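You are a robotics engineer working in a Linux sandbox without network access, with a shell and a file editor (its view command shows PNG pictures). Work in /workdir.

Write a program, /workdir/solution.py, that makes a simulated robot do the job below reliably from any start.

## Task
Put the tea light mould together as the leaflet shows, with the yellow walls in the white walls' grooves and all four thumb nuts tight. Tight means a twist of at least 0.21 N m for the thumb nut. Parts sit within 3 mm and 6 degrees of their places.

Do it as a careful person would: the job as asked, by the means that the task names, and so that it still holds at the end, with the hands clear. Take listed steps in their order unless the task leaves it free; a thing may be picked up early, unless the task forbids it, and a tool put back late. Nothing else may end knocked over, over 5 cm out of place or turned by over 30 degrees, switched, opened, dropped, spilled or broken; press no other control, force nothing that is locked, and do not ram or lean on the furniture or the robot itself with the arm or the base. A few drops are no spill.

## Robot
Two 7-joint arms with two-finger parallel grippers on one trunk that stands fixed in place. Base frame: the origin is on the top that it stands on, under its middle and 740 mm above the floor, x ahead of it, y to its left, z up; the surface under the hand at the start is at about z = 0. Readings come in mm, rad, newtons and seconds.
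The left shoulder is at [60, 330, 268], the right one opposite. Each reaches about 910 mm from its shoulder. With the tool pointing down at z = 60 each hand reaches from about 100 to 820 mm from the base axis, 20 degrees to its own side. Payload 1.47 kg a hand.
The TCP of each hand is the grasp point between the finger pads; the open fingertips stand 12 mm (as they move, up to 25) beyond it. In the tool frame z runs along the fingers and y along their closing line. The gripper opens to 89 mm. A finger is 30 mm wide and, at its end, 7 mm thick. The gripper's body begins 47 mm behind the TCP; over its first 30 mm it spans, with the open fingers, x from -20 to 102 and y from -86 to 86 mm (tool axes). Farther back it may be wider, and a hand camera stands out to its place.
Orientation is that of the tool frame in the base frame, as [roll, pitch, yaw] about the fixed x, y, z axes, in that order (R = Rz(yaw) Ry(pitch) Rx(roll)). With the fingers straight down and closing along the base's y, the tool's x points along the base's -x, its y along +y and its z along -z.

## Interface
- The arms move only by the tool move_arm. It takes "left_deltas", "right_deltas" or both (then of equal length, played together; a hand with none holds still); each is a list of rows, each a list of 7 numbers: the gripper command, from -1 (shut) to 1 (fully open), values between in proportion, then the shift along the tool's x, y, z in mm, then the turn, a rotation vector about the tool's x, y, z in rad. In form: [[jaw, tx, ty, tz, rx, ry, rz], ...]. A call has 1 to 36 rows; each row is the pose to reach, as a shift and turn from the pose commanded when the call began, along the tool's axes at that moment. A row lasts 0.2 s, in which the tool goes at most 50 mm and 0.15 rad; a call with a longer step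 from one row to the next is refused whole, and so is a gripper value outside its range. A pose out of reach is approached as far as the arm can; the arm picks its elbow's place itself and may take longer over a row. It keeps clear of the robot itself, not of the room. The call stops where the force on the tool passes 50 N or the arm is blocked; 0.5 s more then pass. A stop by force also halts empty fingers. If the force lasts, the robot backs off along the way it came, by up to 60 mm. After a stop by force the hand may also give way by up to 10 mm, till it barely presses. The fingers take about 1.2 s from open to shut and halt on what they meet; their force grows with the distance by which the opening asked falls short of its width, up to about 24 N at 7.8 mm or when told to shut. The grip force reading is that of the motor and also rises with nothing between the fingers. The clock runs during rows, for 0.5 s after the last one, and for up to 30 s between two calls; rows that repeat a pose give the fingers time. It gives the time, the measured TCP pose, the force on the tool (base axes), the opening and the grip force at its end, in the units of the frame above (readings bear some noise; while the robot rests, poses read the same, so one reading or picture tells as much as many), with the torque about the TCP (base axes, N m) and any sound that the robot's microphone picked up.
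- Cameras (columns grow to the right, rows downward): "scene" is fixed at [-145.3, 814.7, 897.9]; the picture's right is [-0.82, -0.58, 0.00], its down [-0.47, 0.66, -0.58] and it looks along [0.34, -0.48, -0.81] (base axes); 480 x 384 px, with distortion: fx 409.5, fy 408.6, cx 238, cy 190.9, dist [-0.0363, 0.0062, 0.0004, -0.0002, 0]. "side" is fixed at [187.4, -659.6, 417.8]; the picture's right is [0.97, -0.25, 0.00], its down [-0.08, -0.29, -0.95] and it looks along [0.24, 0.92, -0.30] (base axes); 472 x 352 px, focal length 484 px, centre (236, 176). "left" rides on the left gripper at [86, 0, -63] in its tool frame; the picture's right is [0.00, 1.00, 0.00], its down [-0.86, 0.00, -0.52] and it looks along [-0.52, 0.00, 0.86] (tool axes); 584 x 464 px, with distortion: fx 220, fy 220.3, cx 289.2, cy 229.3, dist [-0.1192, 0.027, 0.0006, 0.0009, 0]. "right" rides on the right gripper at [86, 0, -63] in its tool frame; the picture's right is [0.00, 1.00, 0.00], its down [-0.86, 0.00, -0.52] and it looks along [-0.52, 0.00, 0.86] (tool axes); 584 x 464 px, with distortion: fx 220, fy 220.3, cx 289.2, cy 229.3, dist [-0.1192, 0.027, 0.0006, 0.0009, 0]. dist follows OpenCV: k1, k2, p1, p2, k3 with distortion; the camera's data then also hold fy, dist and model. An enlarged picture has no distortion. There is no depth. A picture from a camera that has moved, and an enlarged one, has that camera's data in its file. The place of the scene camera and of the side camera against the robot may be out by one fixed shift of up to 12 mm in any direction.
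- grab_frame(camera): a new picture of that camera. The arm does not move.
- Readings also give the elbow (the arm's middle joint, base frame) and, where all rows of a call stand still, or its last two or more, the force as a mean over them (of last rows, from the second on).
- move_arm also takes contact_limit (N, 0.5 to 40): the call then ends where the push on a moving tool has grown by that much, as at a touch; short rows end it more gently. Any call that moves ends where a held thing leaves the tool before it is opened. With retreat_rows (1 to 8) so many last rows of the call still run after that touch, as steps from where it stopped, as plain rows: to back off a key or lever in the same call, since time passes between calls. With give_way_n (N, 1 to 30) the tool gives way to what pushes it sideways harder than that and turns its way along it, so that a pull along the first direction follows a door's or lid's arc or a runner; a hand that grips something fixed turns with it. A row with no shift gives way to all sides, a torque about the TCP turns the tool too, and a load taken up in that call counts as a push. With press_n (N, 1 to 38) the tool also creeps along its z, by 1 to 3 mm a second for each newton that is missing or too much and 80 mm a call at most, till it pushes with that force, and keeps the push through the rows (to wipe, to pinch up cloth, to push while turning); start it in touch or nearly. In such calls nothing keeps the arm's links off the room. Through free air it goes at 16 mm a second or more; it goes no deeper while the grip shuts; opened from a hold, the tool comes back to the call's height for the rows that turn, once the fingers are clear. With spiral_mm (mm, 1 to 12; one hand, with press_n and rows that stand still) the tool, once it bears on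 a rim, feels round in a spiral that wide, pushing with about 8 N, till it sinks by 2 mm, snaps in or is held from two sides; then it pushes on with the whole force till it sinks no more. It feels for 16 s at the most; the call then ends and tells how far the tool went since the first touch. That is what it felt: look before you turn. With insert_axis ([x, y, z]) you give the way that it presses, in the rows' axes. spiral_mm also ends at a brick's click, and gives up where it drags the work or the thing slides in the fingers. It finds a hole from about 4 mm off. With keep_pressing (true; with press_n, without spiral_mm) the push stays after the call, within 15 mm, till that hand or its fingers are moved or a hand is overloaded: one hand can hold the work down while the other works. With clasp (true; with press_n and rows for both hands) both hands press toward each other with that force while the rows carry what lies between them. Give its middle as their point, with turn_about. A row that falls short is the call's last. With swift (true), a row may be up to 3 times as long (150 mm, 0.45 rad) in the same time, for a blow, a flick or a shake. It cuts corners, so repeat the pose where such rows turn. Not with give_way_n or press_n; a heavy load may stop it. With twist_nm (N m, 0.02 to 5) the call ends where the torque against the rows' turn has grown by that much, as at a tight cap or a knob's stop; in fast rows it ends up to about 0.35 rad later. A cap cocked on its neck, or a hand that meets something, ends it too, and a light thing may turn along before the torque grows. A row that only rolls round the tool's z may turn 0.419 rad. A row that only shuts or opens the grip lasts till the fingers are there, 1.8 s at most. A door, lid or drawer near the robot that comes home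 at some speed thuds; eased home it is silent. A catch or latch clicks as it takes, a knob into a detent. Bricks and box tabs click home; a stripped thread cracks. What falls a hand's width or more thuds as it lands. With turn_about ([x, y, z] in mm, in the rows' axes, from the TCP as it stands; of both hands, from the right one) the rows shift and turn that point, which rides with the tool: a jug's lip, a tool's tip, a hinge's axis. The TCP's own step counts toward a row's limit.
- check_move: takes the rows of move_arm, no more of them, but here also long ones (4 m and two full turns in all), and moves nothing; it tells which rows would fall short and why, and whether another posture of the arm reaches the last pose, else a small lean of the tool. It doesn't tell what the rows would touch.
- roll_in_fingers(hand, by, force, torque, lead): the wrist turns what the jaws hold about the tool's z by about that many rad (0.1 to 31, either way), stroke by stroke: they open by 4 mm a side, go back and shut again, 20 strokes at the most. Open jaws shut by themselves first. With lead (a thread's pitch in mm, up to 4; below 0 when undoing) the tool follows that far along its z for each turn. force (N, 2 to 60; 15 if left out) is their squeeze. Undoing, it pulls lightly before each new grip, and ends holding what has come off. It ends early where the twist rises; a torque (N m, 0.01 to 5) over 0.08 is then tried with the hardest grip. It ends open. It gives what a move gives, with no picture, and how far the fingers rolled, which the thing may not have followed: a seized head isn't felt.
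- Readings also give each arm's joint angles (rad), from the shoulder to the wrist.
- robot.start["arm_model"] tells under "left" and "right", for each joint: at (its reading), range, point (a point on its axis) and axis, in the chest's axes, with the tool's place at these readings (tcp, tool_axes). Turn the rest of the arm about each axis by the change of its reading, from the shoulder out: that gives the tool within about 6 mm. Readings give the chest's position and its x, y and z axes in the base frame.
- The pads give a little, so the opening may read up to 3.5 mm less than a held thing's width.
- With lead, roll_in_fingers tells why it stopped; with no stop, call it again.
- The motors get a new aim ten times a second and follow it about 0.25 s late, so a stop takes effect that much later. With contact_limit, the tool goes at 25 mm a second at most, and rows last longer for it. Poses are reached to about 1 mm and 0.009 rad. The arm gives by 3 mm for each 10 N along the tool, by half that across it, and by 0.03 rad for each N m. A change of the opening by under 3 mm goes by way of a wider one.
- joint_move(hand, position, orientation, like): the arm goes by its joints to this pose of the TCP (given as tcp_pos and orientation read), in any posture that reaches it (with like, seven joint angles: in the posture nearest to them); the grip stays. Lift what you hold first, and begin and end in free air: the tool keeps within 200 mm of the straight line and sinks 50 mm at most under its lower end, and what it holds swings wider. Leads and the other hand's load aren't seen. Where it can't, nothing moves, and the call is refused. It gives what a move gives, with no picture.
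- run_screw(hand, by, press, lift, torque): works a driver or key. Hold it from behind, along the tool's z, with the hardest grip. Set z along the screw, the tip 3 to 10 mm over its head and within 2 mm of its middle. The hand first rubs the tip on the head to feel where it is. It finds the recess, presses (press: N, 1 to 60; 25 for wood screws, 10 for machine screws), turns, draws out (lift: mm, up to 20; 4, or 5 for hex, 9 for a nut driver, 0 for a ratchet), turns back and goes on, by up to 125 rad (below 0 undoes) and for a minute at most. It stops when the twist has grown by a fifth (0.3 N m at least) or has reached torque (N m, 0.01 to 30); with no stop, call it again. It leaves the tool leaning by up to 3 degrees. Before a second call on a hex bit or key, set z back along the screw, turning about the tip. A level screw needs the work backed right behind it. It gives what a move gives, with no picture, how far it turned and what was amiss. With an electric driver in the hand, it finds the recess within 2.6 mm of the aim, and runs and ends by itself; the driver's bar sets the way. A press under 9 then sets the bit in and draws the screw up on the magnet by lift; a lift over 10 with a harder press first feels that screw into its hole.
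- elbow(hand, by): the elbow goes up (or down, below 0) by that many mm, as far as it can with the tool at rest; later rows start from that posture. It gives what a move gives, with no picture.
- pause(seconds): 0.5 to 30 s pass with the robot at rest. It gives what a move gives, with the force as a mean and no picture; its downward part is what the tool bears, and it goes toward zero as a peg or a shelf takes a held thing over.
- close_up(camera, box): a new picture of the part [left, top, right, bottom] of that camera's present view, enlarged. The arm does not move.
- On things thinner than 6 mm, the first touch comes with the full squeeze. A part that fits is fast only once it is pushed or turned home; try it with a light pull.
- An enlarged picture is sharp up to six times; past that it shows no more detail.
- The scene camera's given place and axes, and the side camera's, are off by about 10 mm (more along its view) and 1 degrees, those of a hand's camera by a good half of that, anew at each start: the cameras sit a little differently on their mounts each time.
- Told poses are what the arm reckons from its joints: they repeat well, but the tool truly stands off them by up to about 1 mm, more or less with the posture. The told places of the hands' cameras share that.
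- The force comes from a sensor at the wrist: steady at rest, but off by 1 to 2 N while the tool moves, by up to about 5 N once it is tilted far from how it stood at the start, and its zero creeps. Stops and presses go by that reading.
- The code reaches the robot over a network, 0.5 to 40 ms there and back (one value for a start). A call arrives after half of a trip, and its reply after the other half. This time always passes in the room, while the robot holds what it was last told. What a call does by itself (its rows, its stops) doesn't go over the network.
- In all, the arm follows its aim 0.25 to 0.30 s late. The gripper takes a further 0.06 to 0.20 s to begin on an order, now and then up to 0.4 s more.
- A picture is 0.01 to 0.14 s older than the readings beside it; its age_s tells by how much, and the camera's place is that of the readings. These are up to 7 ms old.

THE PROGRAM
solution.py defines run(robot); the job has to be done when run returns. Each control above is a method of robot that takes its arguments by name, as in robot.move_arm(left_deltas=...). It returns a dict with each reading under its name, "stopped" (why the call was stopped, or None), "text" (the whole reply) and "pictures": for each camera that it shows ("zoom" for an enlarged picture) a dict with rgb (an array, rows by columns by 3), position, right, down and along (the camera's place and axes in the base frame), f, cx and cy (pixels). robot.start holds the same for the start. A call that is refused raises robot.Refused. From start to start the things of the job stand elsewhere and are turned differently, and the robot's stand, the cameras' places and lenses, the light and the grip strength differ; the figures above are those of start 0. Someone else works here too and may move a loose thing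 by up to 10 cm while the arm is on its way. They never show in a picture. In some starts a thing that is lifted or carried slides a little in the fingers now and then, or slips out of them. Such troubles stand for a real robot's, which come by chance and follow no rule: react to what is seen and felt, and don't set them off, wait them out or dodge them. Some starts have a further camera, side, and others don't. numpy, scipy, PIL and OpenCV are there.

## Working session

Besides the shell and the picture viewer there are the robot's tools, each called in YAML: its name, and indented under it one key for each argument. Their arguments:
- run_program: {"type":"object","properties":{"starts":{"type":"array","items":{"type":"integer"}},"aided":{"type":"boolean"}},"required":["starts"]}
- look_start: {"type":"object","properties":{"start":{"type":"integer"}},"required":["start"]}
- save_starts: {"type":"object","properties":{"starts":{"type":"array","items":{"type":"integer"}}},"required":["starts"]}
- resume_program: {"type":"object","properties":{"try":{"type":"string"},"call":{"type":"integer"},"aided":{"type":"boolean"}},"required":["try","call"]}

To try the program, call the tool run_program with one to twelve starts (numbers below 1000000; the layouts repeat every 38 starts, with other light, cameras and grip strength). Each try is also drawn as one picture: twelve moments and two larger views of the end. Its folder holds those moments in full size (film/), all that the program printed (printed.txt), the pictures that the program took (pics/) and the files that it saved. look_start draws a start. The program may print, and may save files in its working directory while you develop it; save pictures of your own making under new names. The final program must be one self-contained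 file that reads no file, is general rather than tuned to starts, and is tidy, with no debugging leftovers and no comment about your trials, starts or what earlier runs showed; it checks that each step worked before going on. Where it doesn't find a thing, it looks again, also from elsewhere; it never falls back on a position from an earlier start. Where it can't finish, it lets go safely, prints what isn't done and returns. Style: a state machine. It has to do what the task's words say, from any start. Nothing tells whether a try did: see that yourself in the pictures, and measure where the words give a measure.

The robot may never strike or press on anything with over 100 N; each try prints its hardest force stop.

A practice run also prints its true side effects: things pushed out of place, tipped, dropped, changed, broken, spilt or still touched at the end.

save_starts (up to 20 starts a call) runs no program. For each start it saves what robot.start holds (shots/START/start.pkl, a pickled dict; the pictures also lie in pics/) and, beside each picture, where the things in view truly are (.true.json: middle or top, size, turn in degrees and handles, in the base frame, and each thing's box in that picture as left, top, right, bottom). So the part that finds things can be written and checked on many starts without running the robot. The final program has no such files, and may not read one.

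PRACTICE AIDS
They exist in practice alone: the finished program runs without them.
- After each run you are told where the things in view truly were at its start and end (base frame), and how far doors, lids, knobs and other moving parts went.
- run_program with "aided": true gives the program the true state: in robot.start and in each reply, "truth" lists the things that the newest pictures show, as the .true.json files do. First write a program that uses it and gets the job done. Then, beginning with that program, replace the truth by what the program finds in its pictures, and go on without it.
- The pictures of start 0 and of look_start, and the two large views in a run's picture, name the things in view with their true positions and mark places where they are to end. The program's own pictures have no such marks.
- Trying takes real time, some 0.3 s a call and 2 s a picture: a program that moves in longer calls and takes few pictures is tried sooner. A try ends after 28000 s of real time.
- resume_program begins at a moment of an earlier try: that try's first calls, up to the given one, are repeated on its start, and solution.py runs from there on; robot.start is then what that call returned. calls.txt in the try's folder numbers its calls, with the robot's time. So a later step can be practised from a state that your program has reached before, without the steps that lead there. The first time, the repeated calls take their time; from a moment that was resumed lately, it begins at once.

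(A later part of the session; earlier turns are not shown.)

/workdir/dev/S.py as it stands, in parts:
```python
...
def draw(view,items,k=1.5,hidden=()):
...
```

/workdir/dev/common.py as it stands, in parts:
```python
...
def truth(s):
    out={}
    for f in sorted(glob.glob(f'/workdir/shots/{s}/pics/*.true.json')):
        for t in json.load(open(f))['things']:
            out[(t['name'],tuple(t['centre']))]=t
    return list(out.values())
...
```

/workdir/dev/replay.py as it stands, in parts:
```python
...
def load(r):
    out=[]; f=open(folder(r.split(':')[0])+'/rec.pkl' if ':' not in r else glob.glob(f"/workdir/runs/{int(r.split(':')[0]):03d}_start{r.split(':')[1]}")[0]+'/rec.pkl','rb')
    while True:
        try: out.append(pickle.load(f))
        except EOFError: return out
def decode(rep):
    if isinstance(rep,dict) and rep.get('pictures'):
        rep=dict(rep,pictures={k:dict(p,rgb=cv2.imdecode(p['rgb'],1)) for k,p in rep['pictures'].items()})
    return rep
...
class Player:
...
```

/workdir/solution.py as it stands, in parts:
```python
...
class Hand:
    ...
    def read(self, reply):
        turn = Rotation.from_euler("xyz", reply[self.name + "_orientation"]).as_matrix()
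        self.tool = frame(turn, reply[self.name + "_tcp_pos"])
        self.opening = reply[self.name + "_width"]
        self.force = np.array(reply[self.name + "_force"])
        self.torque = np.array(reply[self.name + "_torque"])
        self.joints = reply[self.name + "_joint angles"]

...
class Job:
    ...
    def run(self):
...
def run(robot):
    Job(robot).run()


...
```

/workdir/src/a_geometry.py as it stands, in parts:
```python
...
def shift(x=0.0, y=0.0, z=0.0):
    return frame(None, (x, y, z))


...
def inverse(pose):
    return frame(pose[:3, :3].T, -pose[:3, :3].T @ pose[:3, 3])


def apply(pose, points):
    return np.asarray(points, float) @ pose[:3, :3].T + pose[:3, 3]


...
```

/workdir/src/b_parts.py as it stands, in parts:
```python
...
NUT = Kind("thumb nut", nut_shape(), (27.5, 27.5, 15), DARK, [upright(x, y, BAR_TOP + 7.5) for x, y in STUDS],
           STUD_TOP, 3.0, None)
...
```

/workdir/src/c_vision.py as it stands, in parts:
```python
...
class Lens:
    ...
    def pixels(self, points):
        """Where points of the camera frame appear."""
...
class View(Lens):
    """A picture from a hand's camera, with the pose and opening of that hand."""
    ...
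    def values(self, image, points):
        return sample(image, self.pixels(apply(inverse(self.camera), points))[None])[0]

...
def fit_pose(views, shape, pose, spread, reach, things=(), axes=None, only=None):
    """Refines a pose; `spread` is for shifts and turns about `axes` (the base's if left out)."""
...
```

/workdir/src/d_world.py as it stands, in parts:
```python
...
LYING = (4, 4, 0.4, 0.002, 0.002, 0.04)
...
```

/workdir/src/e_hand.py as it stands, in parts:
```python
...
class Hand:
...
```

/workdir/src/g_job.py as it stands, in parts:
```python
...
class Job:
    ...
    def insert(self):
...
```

```bash
cd /workdir && for f in dev/build.py dev/rec.py dev/quick.py dev/ed.py dev/S.py dev/replay.py dev/views.py dev/dimfit.py dev/common.py; do echo "#### $f"; cat $f; done; ls runs runs/012* 
```

```text
#### dev/build.py
import glob,sys
def source(dev=True):
    s=''.join(open(f).read() for f in sorted(glob.glob('/workdir/src/*.py')))
    return s
if __name__=='__main__':
    s=source()
    for extra in sys.argv[1:]: s+='\n\n'+open(extra).read()
    open('/workdir/solution.py','w').write(s)
    compile(s,'solution.py','exec'); print(len(s.splitlines()),'lines')
#### dev/rec.py
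# ---- development recorder (not part of the final program) ----
import pickle as _pk, time as _tm, traceback as _tb
class _Rec:
    def __init__(s,robot):
        s._r=robot; s.start=robot.start; s.Refused=robot.Refused; s._f=open('rec.pkl','wb'); s._dump(('start',{},robot.start)); s.n=0
    def _dump(s,item):
        name,kw,rep=item
        if isinstance(rep,dict) and rep.get('pictures'):
            rep=dict(rep,pictures={k:dict(p,rgb=cv2.imencode('.png',p['rgb'])[1]) for k,p in rep['pictures'].items()})
        _pk.dump((name,kw,rep),s._f); s._f.flush()
    def __getattr__(s,name):
        def call(**kw):
            s.n+=1
            try: rep=getattr(s._r,name)(**kw)
            except s.Refused as e:
                s._dump((name,kw,str(e))); raise
            s._dump((name,kw,rep)); return rep
        return call
_run=run
def run(robot):
    try: _run(_Rec(robot))
    except Exception: print(_tb.format_exc()[-900:])
#### dev/quick.py
LEAFLET_ORDER_ALL=LEAFLET_ORDER
_os=World.open_seats
World.open_seats=lambda s,k: [] if k in (CORE,SHORT_WALL) else _os(s,k)
#### dev/ed.py
def sub(p,a,b,n=1):
    p='/workdir/src/'+p if not p.startswith('/') else p
    s=open(p).read(); assert a in s,(p,a); open(p,'w').write(s.replace(a,b) if n==0 else s.replace(a,b,n))
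def between(p,a,b,new):
    p='/workdir/src/'+p if not p.startswith('/') else p
    s=open(p).read(); i=s.index(a); j=s.index(b,i) if b else len(s); open(p,'w').write(s[:i]+new+s[j:])
#### dev/S.py
"""loads src/*.py as one module"""
import glob
for _f in sorted(glob.glob('/workdir/src/*.py')):
    exec(compile(open(_f).read(),_f,'exec'),globals())
NAMES={'mould core':CORE,'long mould wall':LONG_WALL,'short mould wall':SHORT_WALL,'clamp bar':BAR,'thumb nut':NUT}
def true_pose(t):
    k=NAMES.get(t['name']); yaw=math.radians(t['yaw'])
    if k in (SHORT_WALL,BAR): yaw+=math.pi/2
    z=t['foot_top_z'][0]+k.height/2 if k else 0
    return upright(t['centre'][0],t['centre'][1],z,yaw)
def draw(view,items,k=1.5,hidden=()):
    im=cv2.resize(np.ascontiguousarray(np.clip(view.rgb,0,255).astype(np.uint8)[:,:,::-1]),None,fx=k,fy=k,interpolation=cv2.INTER_CUBIC)
    cam=view.camera
    for shape,pose,col in items:
        if len(shape._samples): pts=shape.visible_edges(pose,cam[:3,3],view.blockers(hidden))[0]
        else: pts=shape.skin
        q=apply(inverse(cam)@pose,pts); q=q[view.shows(q)]
        for u,v in (view.pixels(q)+.5)*k-.5: cv2.circle(im,(int(round(u*16)),int(round(v*16))),14,col,-1,cv2.LINE_AA,4)
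    return im
np.set_printoptions(precision=2,suppress=True,linewidth=170)
#### dev/replay.py
"""Replays a recorded run offline: python3 dev/replay.py RUN ; or import and use play()."""
import sys,pickle,glob; sys.path.insert(0,'/workdir/dev')
import numpy as np, cv2
def folder(r): return glob.glob(f'/workdir/runs/{int(r):03d}_*')[0]
def load(r):
    out=[]; f=open(folder(r.split(':')[0])+'/rec.pkl' if ':' not in r else glob.glob(f"/workdir/runs/{int(r.split(':')[0]):03d}_start{r.split(':')[1]}")[0]+'/rec.pkl','rb')
    while True:
        try: out.append(pickle.load(f))
        except EOFError: return out
def decode(rep):
    if isinstance(rep,dict) and rep.get('pictures'):
        rep=dict(rep,pictures={k:dict(p,rgb=cv2.imdecode(p['rgb'],1)) for k,p in rep['pictures'].items()})
    return rep
class End(BaseException): pass
class Player:
    class Refused(Exception): pass
    def __init__(s,calls): s.calls=calls; s.start=decode(calls[0][2]); s.n=0; s.truth=s.start.get('truth')
    def __getattr__(s,name):
        def call(**kw):
            if name=='check_move' and (s.n+1>=len(s.calls) or s.calls[s.n+1][0]!=name): return {'text':'ok'}
            s.n+=1
            while s.n<len(s.calls) and s.calls[s.n][0]=='check_move'!=name: s.n+=1
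            if s.n>=len(s.calls) or s.calls[s.n][0]!=name: raise End(f'call {s.n}: {name}')
            rep=s.calls[s.n][2]
            if isinstance(rep,str): raise s.Refused(rep)
            if rep.get('truth'): s.truth=rep['truth']
            return decode(rep)
        return call
def listing(calls,a=0,b=9999):
    last="left"
    for i,(n,kw,rep) in enumerate(calls):
        if not a<=i<=b or n=='start': continue
        h=kw.get('hand') or kw.get('camera') or ('left' if 'left_deltas' in kw else 'right' if 'right_deltas' in kw else last); last=h
        rows=kw.get(h+'_deltas'); o={k:v for k,v in kw.items() if 'deltas' not in k and k not in('box','hand','camera')}
        if isinstance(rep,str): print(i,n,'REFUSED',rep); continue
        if n=='check_move':
            if 'fall short' in rep['text']: print(i,n,rep['text'][:200])
            continue
        if 't' not in rep or h+'_tcp_pos' not in rep: print(i,n); continue
        print(i,n[:5],h[0],len(rows) if rows else '',o or '',f"t{rep['t']:.0f}",rep[h+'_tcp_pos'],'w',rep[h+'_width'],'F',rep[h+'_force'],'T',rep[h+'_torque'],rep['stopped'] or '')
if __name__=='__main__':
    last='left'
    listing(load(sys.argv[1]),*map(int,sys.argv[2:]))
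#### dev/views.py
"""Draws the program's model over each picture of a run: views.py RUN first last [cols width]"""
import sys,os; sys.path.insert(0,'/workdir/dev')
import replay; from mont import mont
import S; from S import *
RUN=sys.argv[1]
if os.environ.get('OWN'):
    num,st=RUN.split(':'); import glob
    src=open(glob.glob(f'/workdir/runs/{int(num):03d}_start{st}/solution.py')[0]).read(); exec(src[:src.index('# ---- development')],S.__dict__); from S import *
if os.environ.get('HOOK'): exec(open(os.environ['HOOK']).read(),S.__dict__)
calls=replay.load(RUN); a,b=int(sys.argv[2]),int(sys.argv[3])
P=replay.Player(calls); job=Job(P); pending=[]; ims=[]
def flush():
    while pending:
        n,v=pending.pop(0)
        im=draw(v,[(sh,p,(0,0,255)) for sh,p in job.world.things() if len(sh._samples)],1.5,job.world.things() if False else ())
        cv2.putText(im,str(n),(5,25),0,.9,(255,255,0),2); ims.append(im)
vi=View.__init__
def init(s,*x):
    vi(s,*x)
    if a<=P.n<=b: pending.append((P.n,s))
View.__init__=init
fo=Hand.follow
def follow(s,*x,**k):
    flush()
    if P.n>b: raise replay.End('done')
    return fo(s,*x,**k)
Hand.follow=follow
fi=Fit.__init__
def finit(s,views,shape,model,spread,reach,*x,**k):
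    fi(s,views,shape,model,spread,reach,*x,**k)
    if a<=P.n<=b and os.environ.get('FITS'):
        nm=[n for n,q in globals().items() if q is shape or getattr(q,'shape',None) is shape]
        print(P.n,nm[0] if nm else '?',reach,f'sup {s.support:.2f} score {s.score:.2f} n {s.count}',s.parameters[:3],1000*s.parameters[3:6],s.parameters[6:] if len(s.parameters)>6 else '')
Fit.__init__=finit
try: job.run()
except replay.End as e: print('end',e)
flush()
cols=int(sys.argv[4]) if len(sys.argv)>4 else 3
if ims: mont(ims[:cols*4],'/workdir/tmp/a.png',cols,int(sys.argv[5]) if len(sys.argv)>5 else 600)
#### dev/dimfit.py
"""mean outward residual of edge groups after a joint mount/plate fit"""
import sys; sys.path.insert(0,'/workdir/dev')
import replay, S; from S import *
def plate(pt=12,mt=20,L=250,W=140,ml=232,mw=111.8,st=75.8,sx=92,sy=38,sr=3,pb=.8,mb=.5):
    sh=Shape().prism(rectangle(L-2*pb,W-2*pb),pb,pt-pb,METAL,6.0,bevel=pb)
    sh.prism(rectangle(ml-2*mb,mw-2*mb),pt+mb,mt-mb,BLUE,4.0,bevel=mb)
    for i,j in ((1,1),(1,-1),(-1,1),(-1,-1)): sh.prism(polygon(sr,20,(i*sx,j*sy)),mt,st,METAL,5.0,smooth=True)
    return sh
def views_of(run,a,b):
    calls=replay.load(run); P=replay.Player(calls); h=Hand(P,'left'); out=[]
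    for i,(n,kw,rep) in enumerate(calls[:b+1]):
        if isinstance(rep,dict) and 'left_tcp_pos' in rep: h.read(rep)
        if i>=a and n in('close_up','grab_frame'): out.append(View(list(replay.decode(rep)['pictures'].values())[0],h))
    t=[t for t in calls[0][2]['truth'] if t['name']=='mould plate'][0]
    return h,out,true_pose(t)
if __name__=='__main__':
  sets=[views_of(r,21,37) for r in ('9:0','9:3','9:20')]
  base=dict(pt=12,mt=20,L=250,W=140,ml=232,mw=111.8,st=75.8,sx=92,sy=38,sr=3)
  keys=['pt','ml','mw','st','sx','sy','sr','mt']
  for h,views,pl in sets:
    d=dict(base); mount=h.mount
    for it,(reach,sp) in enumerate(((12,1),(2,.5),(1.5,.5),(1.2,.5))):
        sh=plate(**d)
        model=lambda x,v:(v.tool@mount@nudge(x[:6]),pl@nudge(x[6:]))
        f=Fit(views,sh,model,sp*np.array([4,4,4,.008,.008,.008,3,3,.1,.001,.001,.02]),reach)
        mount=mount@nudge(f.parameters[:6]); pl=pl@nudge(f.parameters[6:])
        ms=[EdgeMatches(v,sh,v.tool@mount,pl,(),2.0,None) for v in views]
        J=[];R=[];Wt=[]
        for m in ms:
            p=m.points; stud=p[:,2]>d['mt']+.2; mat=(m.tints==BLUE); pla=~stud&~mat; cam=m.view.tool@mount
            def mv(dp):
                keep=m.points; m.points=keep+dp*.1; o=m.moved(cam,pl)*10; m.points=keep; return o
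            z=np.zeros(len(p)); sg=np.sign(p); ctr=np.c_[sg[:,0]*d['sx'],sg[:,1]*d['sy']]; rad=unit(p[:,:2]-ctr)
            mid=(d['pt']+d['mt'])/2
            cols=[mv(np.c_[z,z,(pla&(p[:,2]>6))|(mat&(p[:,2]<mid))]),mv(np.c_[mat*sg[:,0]*(abs(p[:,0])>114)/2,z,z]),mv(np.c_[z,mat*sg[:,1]*(abs(p[:,1])>54)/2,z]),
                  mv(np.c_[z,z,p[:,2]>d['st']-.5]),mv(np.c_[stud*sg[:,0],z,z]),mv(np.c_[z,stud*sg[:,1],z]),mv(np.c_[stud[:,None]*rad,z]),mv(np.c_[z,z,mat&(p[:,2]>mid)])]
            for k in range(6):
                e=np.zeros(6); e[k]=.1 if k<3 else .001
                cols.append(m.moved(cam@nudge(e),pl)*10)
            for k in (0,1,5):
                e=np.zeros(6); e[k]=.1 if k<3 else .001
                cols.append(m.moved(cam,pl@nudge(e))*10)
            sc=m.weights*np.exp(-.5*(m.offsets/.8)**2); b=sc.argmax(1); r=np.arange(len(b))
            J.append(np.array(cols).T); R.append(m.offsets[r,b]); Wt.append(sc[r,b])
        J=np.vstack(J);R=np.concatenate(R);Wt=np.concatenate(Wt)
        x=np.linalg.solve(J.T@(J*Wt[:,None])+.05*np.eye(J.shape[1]),J.T@(Wt*R))
        for k,v in zip(keys,x): d[k]+=v
    print({k:round(float(d[k]),2) for k in keys},round(f.score,3),np.sqrt(np.average((R-J@x)**2,weights=Wt)).round(3),(inverse(h.told_mount)@mount)[:3,3])
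#### dev/common.py
import json, glob, pickle, numpy as np, cv2, os
def truth(s):
    out={}
    for f in sorted(glob.glob(f'/workdir/shots/{s}/pics/*.true.json')):
        for t in json.load(open(f))['things']:
            out[(t['name'],tuple(t['centre']))]=t
    return list(out.values())
def start(s):
    return pickle.load(open(f'/workdir/shots/{s}/start.pkl','rb'))
runs:
003_start0
004_start0
005_start1
005_start4
006_start15
007_start20
008_start20
009_start0
009_start20
009_start3
010_start20
010_start21
010_start3
011_start21
011_start28
012_start21

runs/012_start21:
calls.txt
film
film.png
pics
printed.txt
rec.pkl
solution.py
```

View /workdir/start0/pics/000_scene.png

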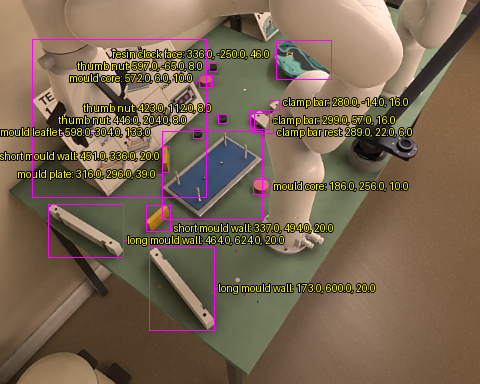

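```bash
cd /workdir && python3 - <<'E'
import sys; sys.path.insert(0,'dev')
import common
for t in common.truth(0):
    if t['name'] in('thumb nut','mould core'): print(t)
E
python3 dev/replay.py 12:21 130 165 | cut -c1-220; cat runs/012_start21/printed.txt | head -30
```

```text
{'name': 'mould core', 'centre': [572.0, 6.0, 10.0], 'size': [40.0, 40.0, 19.0], 'yaw': -128.0, 'tilt': 0, 'foot_top_z': [0.0, 19.0], 'box': [341, 264, 366, 285]}
{'name': 'mould core', 'centre': [186.0, 256.0, 10.0], 'size': [40.0, 40.0, 19.0], 'yaw': 50.0, 'tilt': 0, 'foot_top_z': [0.0, 19.0], 'box': [106, 230, 128, 247]}
{'name': 'thumb nut', 'centre': [127.0, 102.0, 8.0], 'size': [28.0, 28.0, 15.0], 'yaw': 21.0, 'tilt': 0, 'foot_top_z': [0.0, 15.0], 'box': [75, 273, 92, 287]}
{'name': 'thumb nut', 'centre': [446.0, 204.0, 8.0], 'size': [28.0, 28.0, 15.0], 'yaw': -61.0, 'tilt': 0, 'foot_top_z': [0.0, 15.0], 'box': [243, 230, 257, 241]}
{'name': 'thumb nut', 'centre': [423.0, 112.0, 8.0], 'size': [28.0, 28.0, 15.0], 'yaw': -117.0, 'tilt': 0, 'foot_top_z': [0.0, 15.0], 'box': [244, 251, 259, 263]}
{'name': 'thumb nut', 'centre': [597.0, -65.0, 8.0], 'size': [28.0, 28.0, 15.0], 'yaw': 78.0, 'tilt': 0, 'foot_top_z': [0.0, 15.0], 'box': [380, 286, 399, 302]}
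130 move_ l 4  t165 [391.1, 188.0, 115.3] w 52.0 F [-0.1, 0.0, 0.1] T [0.0, -0.01, 0.0] 
131 move_ l 2  t166 [391.8, 188.1, 150.4] w 52.0 F [-0.3, -0.1, 0.0] T [0.01, -0.04, 0.0] 
132 close_up
135 move_ l 9  t172 [232.1, 77.4, 123.1] w 43.2 F [0.0, 0.1, 0.0] T [-0.02, 0.0, 0.01] 
136 pause l  {'seconds': 0.5} t173 [232.2, 77.4, 123.2] w 43.2 F [-0.1, 0.1, -0.2] T [-0.02, -0.01, 0.01] 
137 grab_frame
138 move_ l 4  t174 [231.7, 77.2, 72.8] w 43.2 F [0.0, -0.3, 0.3] T [0.03, -0.01, 0.01] 
139 move_ l 12 {'contact_limit': 6} t178 [231.9, 76.9, 27.7] w 43.2 F [-0.1, 0.3, 0.1] T [-0.05, -0.01, 0.01] 
140 grab_frame
141 move_ l 1  t179 [232.0, 77.0, 27.6] w 28.0 F [-0.1, 0.2, 0.3] T [-0.03, -0.01, 0.01] 
142 move_ l 7  t181 [231.6, 77.5, 132.8] w 28.0 F [0.1, 0.2, -0.1] T [-0.03, 0.01, 0.01] 
144 move_ l 5  t182 [326.5, 11.9, 133.1] w 28.0 F [0.2, 0.0, 0.1] T [0.01, 0.03, 0.01] 
145 pause l  {'seconds': 0.5} t183 [326.3, 12.4, 133.0] w 28.0 F [0.1, 0.1, -0.3] T [-0.02, 0.02, 0.01] 
146 close_up
147 move_ l 1  t184 [328.5, 8.8, 139.3] w 28.0 F [-0.3, 0.1, -0.2] T [-0.02, -0.02, 0.01] 
148 move_ l 3  t185 [329.2, 8.6, 118.1] w 28.0 F [-0.3, -0.1, 0.3] T [0.0, -0.03, 0.02] 
149 pause l  {'seconds': 0.5} t186 [329.2, 8.5, 118.3] w 28.0 F [-0.2, 0.1, 0.3] T [-0.02, -0.02, 0.02] 
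150 close_up
151 move_ l 1  t187 [329.4, 8.5, 114.8] w 28.0 F [0.4, 0.3, 0.4] T [-0.03, 0.06, 0.0] 
152 move_ l 10 {'contact_limit': 6} t189 [328.2, 8.1, 105.1] w 28.0 F [-0.2, -0.1, 0.9] T [-0.01, 0.01, 0.01] stopped in row 8 (left hand): the force on the tool changed by as much as was asked; the commanded pose now li
153 roll_ l  {'by': 31, 'torque': 0.3, 'lead': 1.0} t209 [328.2, 7.6, 103.4] w 0.0 F [-0.2, 0.2, 0.6] T [-0.03, -0.03, 0.01] the grip shut on nothing
154 move_ l 1  t210 [328.2, 7.5, 103.3] w 43.2 F [-0.2, 0.1, 0.7] T [-0.01, -0.03, 0.01] 
155 move_ l 5  t212 [328.3, 7.3, 133.9] w 43.2 F [0.0, -0.2, 0.0] T [0.03, 0.0, 0.01] 
156 move_ l 2  t213 [328.4, 6.7, 150.7] w 43.2 F [0.1, 0.3, -0.1] T [-0.05, 0.02, 0.0] 
157 close_up
160 move_ l 7  t217 [465.1, -114.8, 122.8] w 43.2 F [-0.1, 0.1, -0.2] T [-0.03, -0.01, 0.01] 
161 pause l  {'seconds': 0.5} t218 [464.9, -114.7, 123.3] w 43.2 F [0.0, 0.1, 0.0] T [-0.03, 0.0, 0.0] 
162 grab_frame
163 move_ l 4  t219 [463.5, -114.6, 72.2] w 43.2 F [0.0, -0.2, 0.0] T [0.02, 0.01, 0.01] 
164 move_ l 11 {'contact_limit': 6} t222 [464.0, -113.8, 27.5] w 43.2 F [0.0, 0.0, 0.0] T [0.0, 0.01, 0.0] 
165 grab_frame
long wall left 0.0 seen [ 0.6 -0.4  0.2] 0.99
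long wall left 0.4 seen [ 0.2 -0.8 -0.1] 0.99
clamp bar left 0.3 seen [ 0.7 -0.4  0.2] 0.98
clamp bar left -0.1 seen [ 0.5 -0.4 -0.9] 1.0
thumb nut left 2.8 roll 1.3 the grip shut on nothing seen [ 2.8 -0.7 -1.8] 0.27
thumb nut left 3.1 roll 0.5 the grip shut on nothing seen [ 0.9 -1.  -0.8] 0.14
thumb nut left -1.8 roll 9.1 the grip shut on nothing seen [-1.6  0.6  0.4] 0.2
Setback in choose: no thumb nut in sight
Setback in survey: the plate was not found
Setback in survey: the plate was not found
Setback in survey: the plate was not found
```

```bash
cd /workdir && cat dev/mont.py && python3 - <<'E'
import sys; sys.path.insert(0,'dev')
import replay, cv2, numpy as np
c=replay.load('12:21')
ims=[]
for i,box,k in ((137,(250,270,330,350),6),(140,(220,230,360,370),3.43),(165,(220,230,360,370),3.43)):
    p=list(replay.decode(c[i][2])['pictures'].values())[0]
    im=p['rgb'][:,:,::-1]
    if i==137: box=(250,200,330,280)
    x0,y0,x1,y1=box
    im=cv2.resize(np.ascontiguousarray(im[y0:y1,x0:x1]),(480,480),interpolation=cv2.INTER_CUBIC)
    ims.append((255*(im/255.)**0.55).astype(np.uint8))
cv2.imwrite('tmp/a.png',np.hstack(ims))
E
```

```text
import cv2,sys,numpy as np,os
def mont(fs,out,cols=4,w=None,label=True):
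    ims=[cv2.imread(f) if isinstance(f,str) else f for f in fs]
    w=w or 584; h=int(w*464/584)
    o=[]
    for f,i in zip(fs,ims):
        s=min(w/i.shape[1],h/i.shape[0]); i=cv2.resize(i,None,fx=s,fy=s,interpolation=cv2.INTER_AREA if s<1 else cv2.INTER_CUBIC)
        c=np.zeros((h,w,3),np.uint8); c[:i.shape[0],:i.shape[1]]=i[:h,:w]
        if label and isinstance(f,str): cv2.putText(c,os.path.basename(f)[:-4],(3,14),0,0.5,(255,255,0),1)
        o.append(c)
    while len(o)%cols: o.append(np.zeros_like(o[0]))
    cv2.imwrite(out,np.vstack([np.hstack(o[i:i+cols]) for i in range(0,len(o),cols)]))
if __name__=='__main__':
    mont(sys.argv[4:],sys.argv[1],int(sys.argv[2]),int(sys.argv[3]))
```

View /workdir/tmp/a.png

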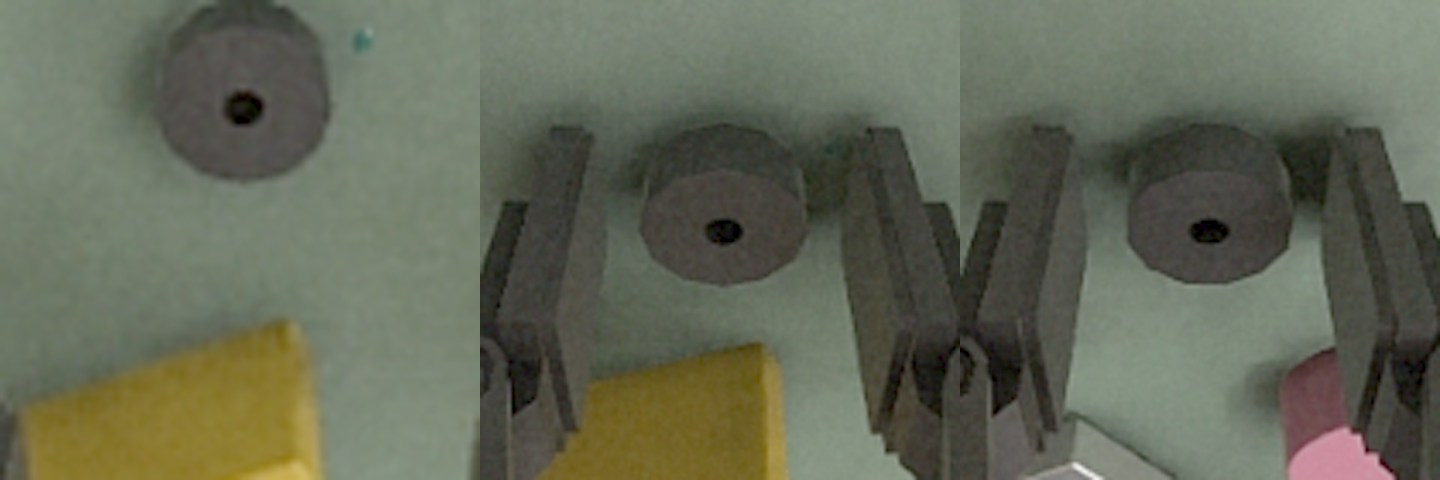

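```bash
cd /workdir && cat > dev/t_nut.py <<'E'
import sys,os; sys.path.insert(0,'/workdir/dev')
import replay, S, pickle; from S import *
import glob
src=open('/workdir/runs/012_start21/solution.py').read(); ns={}; exec(src[:src.index('# ---- development')],ns)
exec(open('dev/quick.py').read(),ns)
calls=replay.load('12:21'); P=replay.Player(calls); job=ns['Job'](P); views={}
vi=ns['View'].__init__
def init(s,*x):
    vi(s,*x); views[P.n]=(s.tool.copy(),s.hand.opening,s.hand.mount.copy(),job.world.plate,job.plan and job.plan.part.pose,job.plan and job.plan.in_hand)
ns['View'].__init__=init
try: job.run()
except replay.End as e: print(e)
pickle.dump(views,open('tmp/nutviews.pkl','wb')); print(sorted(views))
E
time python3 dev/t_nut.py
```

```text
long wall left 0.0 seen [ 0.6 -0.4  0.2] 0.99
long wall left 0.4 seen [ 0.2 -0.8 -0.1] 0.99
clamp bar left 0.3 seen [ 0.7 -0.4  0.2] 0.98
clamp bar left -0.1 seen [ 0.5 -0.4 -0.9] 1.0
thumb nut left 2.8 roll 1.3 the grip shut on nothing seen [ 2.8 -0.7 -1.8] 0.27
thumb nut left 3.1 roll 0.5 the grip shut on nothing seen [ 0.9 -1.  -0.8] 0.14
thumb nut left -1.8 roll 9.1 the grip shut on nothing seen [-1.6  0.6  0.4] 0.2
Setback in choose: no thumb nut in sight
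Setback in survey: the plate was not found
Setback in survey: the plate was not found
Setback in survey: the plate was not found
[8, 12, 16, 20, 24, 28, 32, 36, 41, 44, 50, 54, 60, 65, 68, 74, 78, 84, 89, 92, 98, 102, 108, 113, 116, 122, 126, 132, 137, 140, 146, 150, 157, 162, 165, 171, 175, 182, 187, 190, 196, 200, 207, 212, 216, 220, 224, 229, 233, 237, 241, 246, 250, 254, 258]
real	0m34.463s
user	0m38.274s
sys	0m0.438s
```

```bash
cd /workdir && cat > dev/t_nut2.py <<'E'
import sys,os; sys.path.insert(0,'/workdir/dev')
import replay, S, pickle; from S import *
calls=replay.load('12:21'); P=replay.Player(calls); V=pickle.load(open('tmp/nutviews.pkl','rb'))
h=Hand(P,'left'); h.calibrated=True
def view(i):
    tool,op,mount,plate,pose,inh=V[i]; h.tool=tool; h.opening=op; h.mount=mount
    return View(list(replay.decode(calls[i][2])['pictures'].values())[0],h)
def crop(v,items,at,r=28):
    px=v.pixels(apply(inverse(v.camera),at[None,:3,3]))[0]; sc=v.focal[0]/apply(inverse(v.camera),at[None,:3,3])[0,2]
    k=240/(r*sc); v2=v; raw=v.rgb; v.rgb=255*(raw/255)**.6
    im=draw(v,items,k); v.rgb=raw
    im=cv2.copyMakeBorder(im,240,240,240,240,0); x,y=((px+.5)*k).astype(int)
    return im[y:y+480,x:x+480]
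if __name__=='__main__':
  ims=[]
  for i in (137,140,146,162,165,171):
    v=view(i); pose=V[i][4] if i in(137,140,162,165) else V[i][0]@V[i][5]
    f=fit_pose([v],NUT.shape,pose,LYING,3); print(i,f.parameters,f.support,f.score,f.count, (inverse(v.tool)@f.pose)[:3,3])
    ims.append(crop(v,[(NUT.shape,f.pose,(0,0,255))],pose))
  cv2.imwrite('tmp/a.png',np.vstack([np.hstack(ims[:3]),np.hstack(ims[3:])]))
E
python3 dev/t_nut2.py
```

```text
137 [-0.51  0.42 -0.1   0.    0.   -0.  ] 1.0 0.6990904982928366 62 [  0.21  -0.2  115.8 ]
140 [ 0.15 -0.23  0.11  0.    0.   -0.  ] 0.7258064516129032 0.5893662271123342 62 [ 0.03 -0.22 20.09]
146 [ 0.06  0.15  0.05 -0.    0.   -0.  ] 0.7 0.5892861453361653 40 [-0.02 -0.14 20.05]
162 [-0.95  0.25 -0.07  0.    0.    0.  ] 0.9838709677419355 0.6847886474904287 62 [ -1.64   0.63 115.87]
165 [-0.01  0.03  0.04  0.   -0.    0.  ] 0.7419354838709677 0.6276846513252041 62 [ 0.21  0.59 19.96]
171 [0.09 0.01 0.09 0.   0.   0.  ] 0.7222222222222222 0.6518735975439559 36 [ 0.38 -0.06 19.81]
```

View /workdir/tmp/a.png

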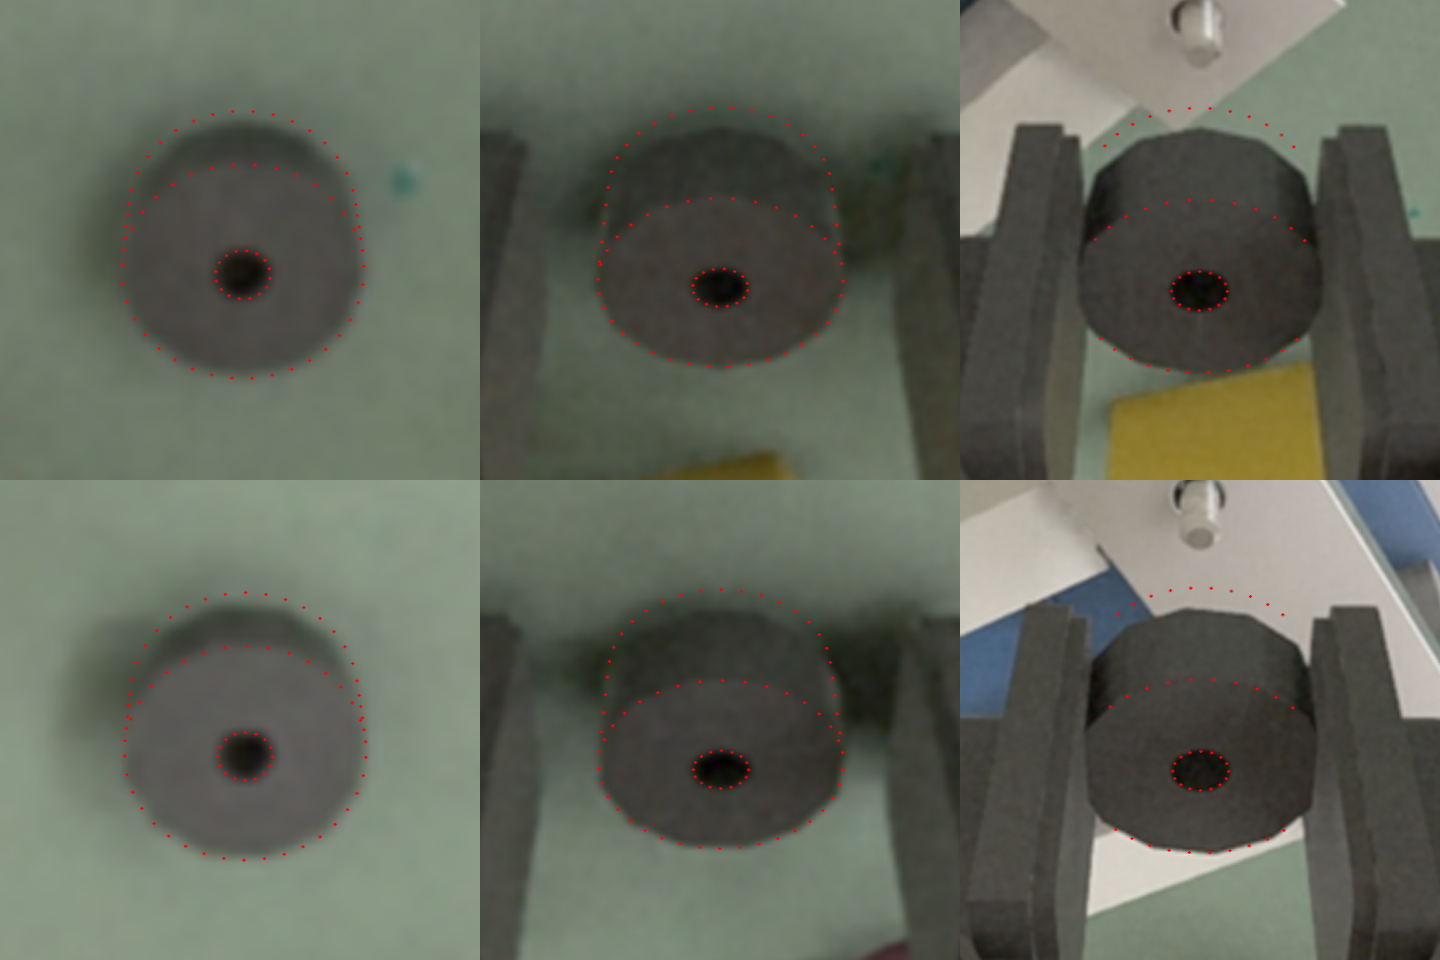

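```bash
cd /workdir && ls runs/012_start21/film runs/012_start21/pics | tail -70 | tr '\n' ' '; python3 - <<'E'
import sys; sys.path.insert(0,'dev')
import replay, cv2, numpy as np, json, glob
c=replay.load('12:21')
for i in (157,182,207,212,216,220,224):
    print(i,[(t['centre'],t['tilt'],t['foot_top_z']) for t in c[i][2].get('truth',[]) if t['name']=='thumb nut'])
# side-camera crops of nuts
out=[]
for f in sorted(glob.glob('shots/*/pics/*side*.true.json')):
    im=cv2.imread(f.replace('.true.json','.png'))
    for t in json.load(open(f))['things']:
        if t['name']=='thumb nut' and t['box'][2]-t['box'][0]>24:
            x,y=(t['box'][0]+t['box'][2])//2,(t['box'][1]+t['box'][3])//2
            if 22<x<450 and 22<y<330: out.append(cv2.resize(im[y-22:y+22,x-22:x+22],(220,220),interpolation=cv2.INTER_CUBIC))
print(len(out))
if out: cv2.imwrite('tmp/a.png',np.hstack(out[:6]))
E
```

```text
115_zoom.json 115_zoom.png 120_zoom.json 120_zoom.png 127_zoom.json 127_zoom.png 132_left.json 132_left.png 136_left.json 136_left.png 142_zoom.json 142_zoom.png 147_zoom.json 147_zoom.png 154_zoom.json 154_zoom.png 159_left.json 159_left.png 163_left.json 163_left.png 169_zoom.json 169_zoom.png 174_zoom.json 174_zoom.png 182_zoom.json 182_zoom.png 187_left.json 187_left.png 191_left.json 191_left.png 197_zoom.json 197_zoom.png 201_zoom.json 201_zoom.png 210_zoom.json 210_zoom.png 215_left.json 215_left.png 218_left.json 218_left.png 225_zoom.json 225_zoom.png 229_zoom.json 229_zoom.png 237_zoom.json 237_zoom.png 242_left.json 242_left.png 246_left.json 246_left.png 250_left.json 250_left.png 255_left.json 255_left.png 260_left.json 260_left.png 264_left.json 264_left.png 268_left.json 268_left.png 272_left.json 272_left.png 278_left.json 278_left.png 282_left.json 282_left.png 286_left.json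 286_left.png 290_left.json 290_left.png 157 [([296.0, -181.0, 8.0], 0, [0.0, 15.0]), ([451.0, -285.0, 8.0], 0, [0.0, 15.0]), ([464.0, -115.0, 8.0], 0, [0.0, 15.0]), ([219.0, -34.0, 8.0], 0, [0.0, 15.0])]
182 [([296.0, -181.0, 8.0], 0, [0.0, 15.0]), ([451.0, -285.0, 8.0], 0, [0.0, 15.0]), ([503.0, -31.0, 13.0], 90, [-5.0, 31.0]), ([219.0, -34.0, 8.0], 0, [0.0, 15.0])]
207 [([296.0, -181.0, 8.0], 0, [0.0, 15.0]), ([451.0, -285.0, 8.0], 0, [0.0, 15.0]), ([503.0, -31.0, 13.0], 90, [-5.0, 31.0]), ([348.0, 183.0, 77.0], 19, [65.0, 90.0])]
212 [([296.0, -181.0, 8.0], 0, [0.0, 15.0]), ([451.0, -285.0, 8.0], 0, [0.0, 15.0]), ([503.0, -31.0, 13.0], 90, [-5.0, 31.0]), ([348.0, 183.0, 77.0], 19, [65.0, 90.0])]
216 [([296.0, -181.0, 8.0], 0, [0.0, 15.0]), ([451.0, -285.0, 8.0], 0, [0.0, 15.0]), ([503.0, -31.0, 13.0], 90, [-5.0, 31.0]), ([348.0, 183.0, 77.0], 19, [65.0, 90.0])]
220 [([296.0, -181.0, 8.0], 0, [0.0, 15.0]), ([451.0, -285.0, 8.0], 0, [0.0, 15.0]), ([503.0, -31.0, 13.0], 90, [-5.0, 31.0]), ([348.0, 183.0, 77.0], 19, [65.0, 90.0])]
224 [([296.0, -181.0, 8.0], 0, [0.0, 15.0]), ([451.0, -285.0, 8.0], 0, [0.0, 15.0]), ([503.0, -31.0, 13.0], 90, [-5.0, 31.0]), ([348.0, 183.0, 77.0], 19, [65.0, 90.0])]Traceback (most recent call last):
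  File "<stdin>", line 11, in <module>
KeyError: 'box'
```

```bash
cd /workdir && cat >> dev/t_nut2.py <<'E'
E
python3 - <<'E'
import sys; sys.path.insert(0,'dev')
from t_nut2 import *
import json,glob
ims=[]
for i,p in ((207,(348,183,77)),(212,(503,-31,13)),(216,(503,-31,13)),(220,(503,-31,13)),(196,(503,-31,13)),(187,(503,-31,13))):
    try: ims.append(crop(view(i),[],shift(*p),40))
    except Exception as e: print(e)
ims=[cv2.resize(i,(360,360)) for i in ims if i.shape==(480,480,3)]
out=[]
for f in sorted(glob.glob('shots/*/pics/*side*.true.json')):
    im=cv2.imread(f.replace('.true.json','.png'))
    for t in json.load(open(f))['things']:
        if t['name']=='thumb nut' and 'box' in t and t['box'][2]-t['box'][0]>20:
            x,y=(t['box'][0]+t['box'][2])//2,(t['box'][1]+t['box'][3])//2
            if 22<x<450 and 22<y<330: out.append(cv2.resize(im[y-22:y+22,x-22:x+22],(360,360),interpolation=cv2.INTER_CUBIC))
print(len(out))
ims=(ims[:4]+out)[:8]
while len(ims)<8: ims.append(0*ims[0])
cv2.imwrite('tmp/a.png',np.vstack([np.hstack(ims[:4]),np.hstack(ims[4:])]))
E
```

```text
4
```

View /workdir/tmp/a.png

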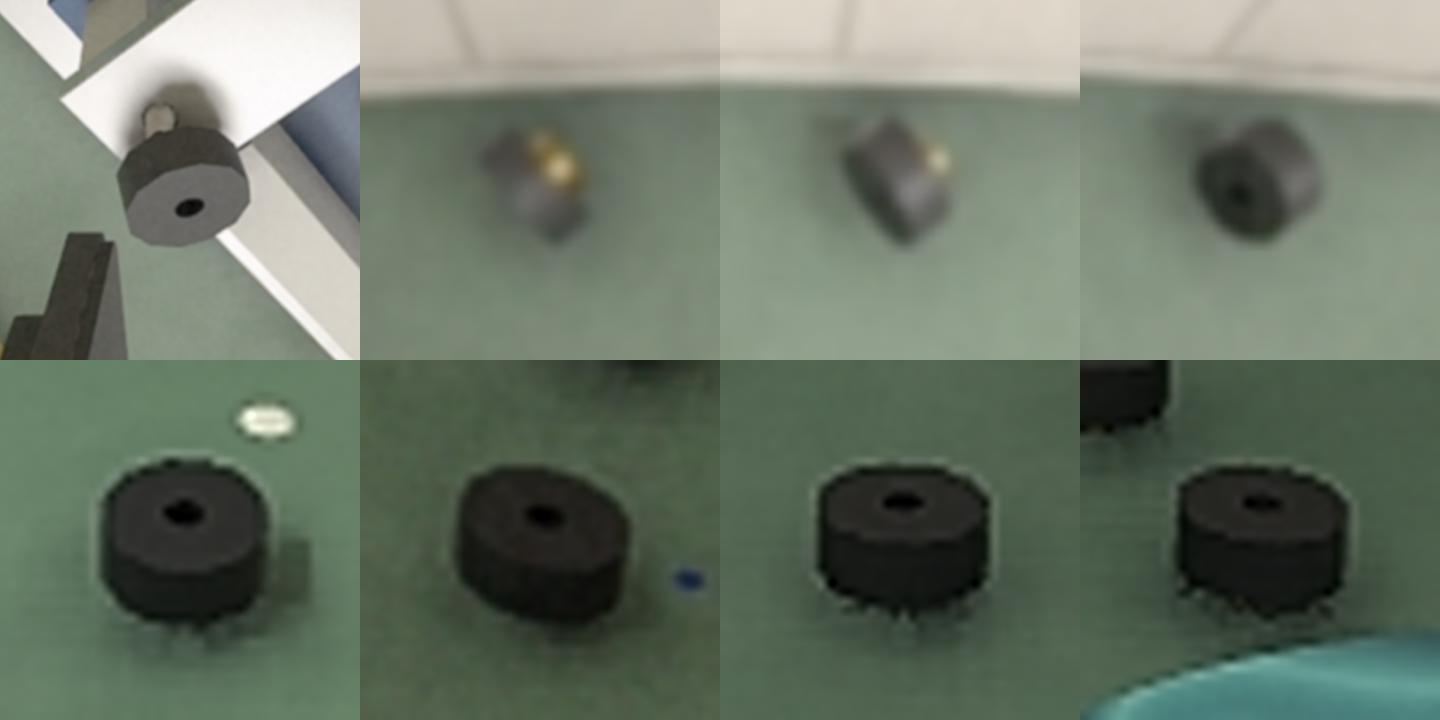

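```bash
cd /workdir && sed -n '128,156p' runs/012_start21/calls.txt | cut -c1-150; python3 - <<'E'
import sys; sys.path.insert(0,'dev')
import replay
c=replay.load('12:21')
print(c[153][2]['text'][:1500])
print(c[152][2]['stopped'])
E
```

```text
128 162.6 s move_arm
129 163.8 s move_arm
130 165.1 s move_arm
131 166.0 s move_arm
132 166.0 s close_up
133 169.8 s check_move
134 169.8 s check_move
135 172.1 s move_arm
136 173.1 s pause
137 173.1 s grab_frame
138 174.5 s move_arm
139 177.5 s move_arm
140 177.5 s grab_frame
141 178.8 s move_arm
142 180.8 s move_arm
143 180.8 s check_move
144 182.3 s move_arm
145 183.3 s pause
146 183.3 s close_up
147 184.2 s move_arm
148 185.3 s move_arm
149 186.3 s pause
150 186.3 s close_up
151 187.1 s move_arm
152 189.3 s move_arm
153 208.6 s roll_in_fingers
154 210.1 s move_arm
155 211.7 s move_arm
156 212.6 s move_arm
t: 208.6
left_tcp_pos: [328.2, 7.6, 103.4]
left_orientation: [3.056, -0.103, -0.23]
left_force: [-0.2, 0.2, 0.6]
left_mean force: [-0.02, 0.18, 0.67]
left_torque: [-0.03, -0.03, 0.01]
left_width: 0.0
left_gripper_force: 18.5
left_joint angles: [-0.456, -0.154, 1.351, 2.517, 0.298, 0.543, 0.422]
left_elbow: [52.9, 268.9, 558.8]
right_tcp_pos: [190.5, -620.6, 380.0]
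right_orientation: [-3.14, 0.004, -1.1]
right_force: [-0.3, -0.2, 0.5]
right_mean force: [-0.28, -0.15, 0.45]
right_torque: [0.01, -0.04, 0.0]
right_width: 88.8
right_gripper_force: 0.0
right_joint angles: [-0.759, -0.543, -0.271, 2.082, -0.136, 1.588, 0.105]
right_elbow: [-28.1, -265.9, 545.0]
chest position: [0.1, -0.1, 268.0]
chest axes: [[1.0, 0.0, 0.0], [0.0, 1.0, 0.0], [0.0, 0.0, 1.0]]
fingers rolled: 2.443
strokes: 2
stopped: the grip shut on nothing
stopped in row 8 (left hand): the force on the tool changed by as much as was asked; the commanded pose now lies on the row's line, as far along as the tool got
```

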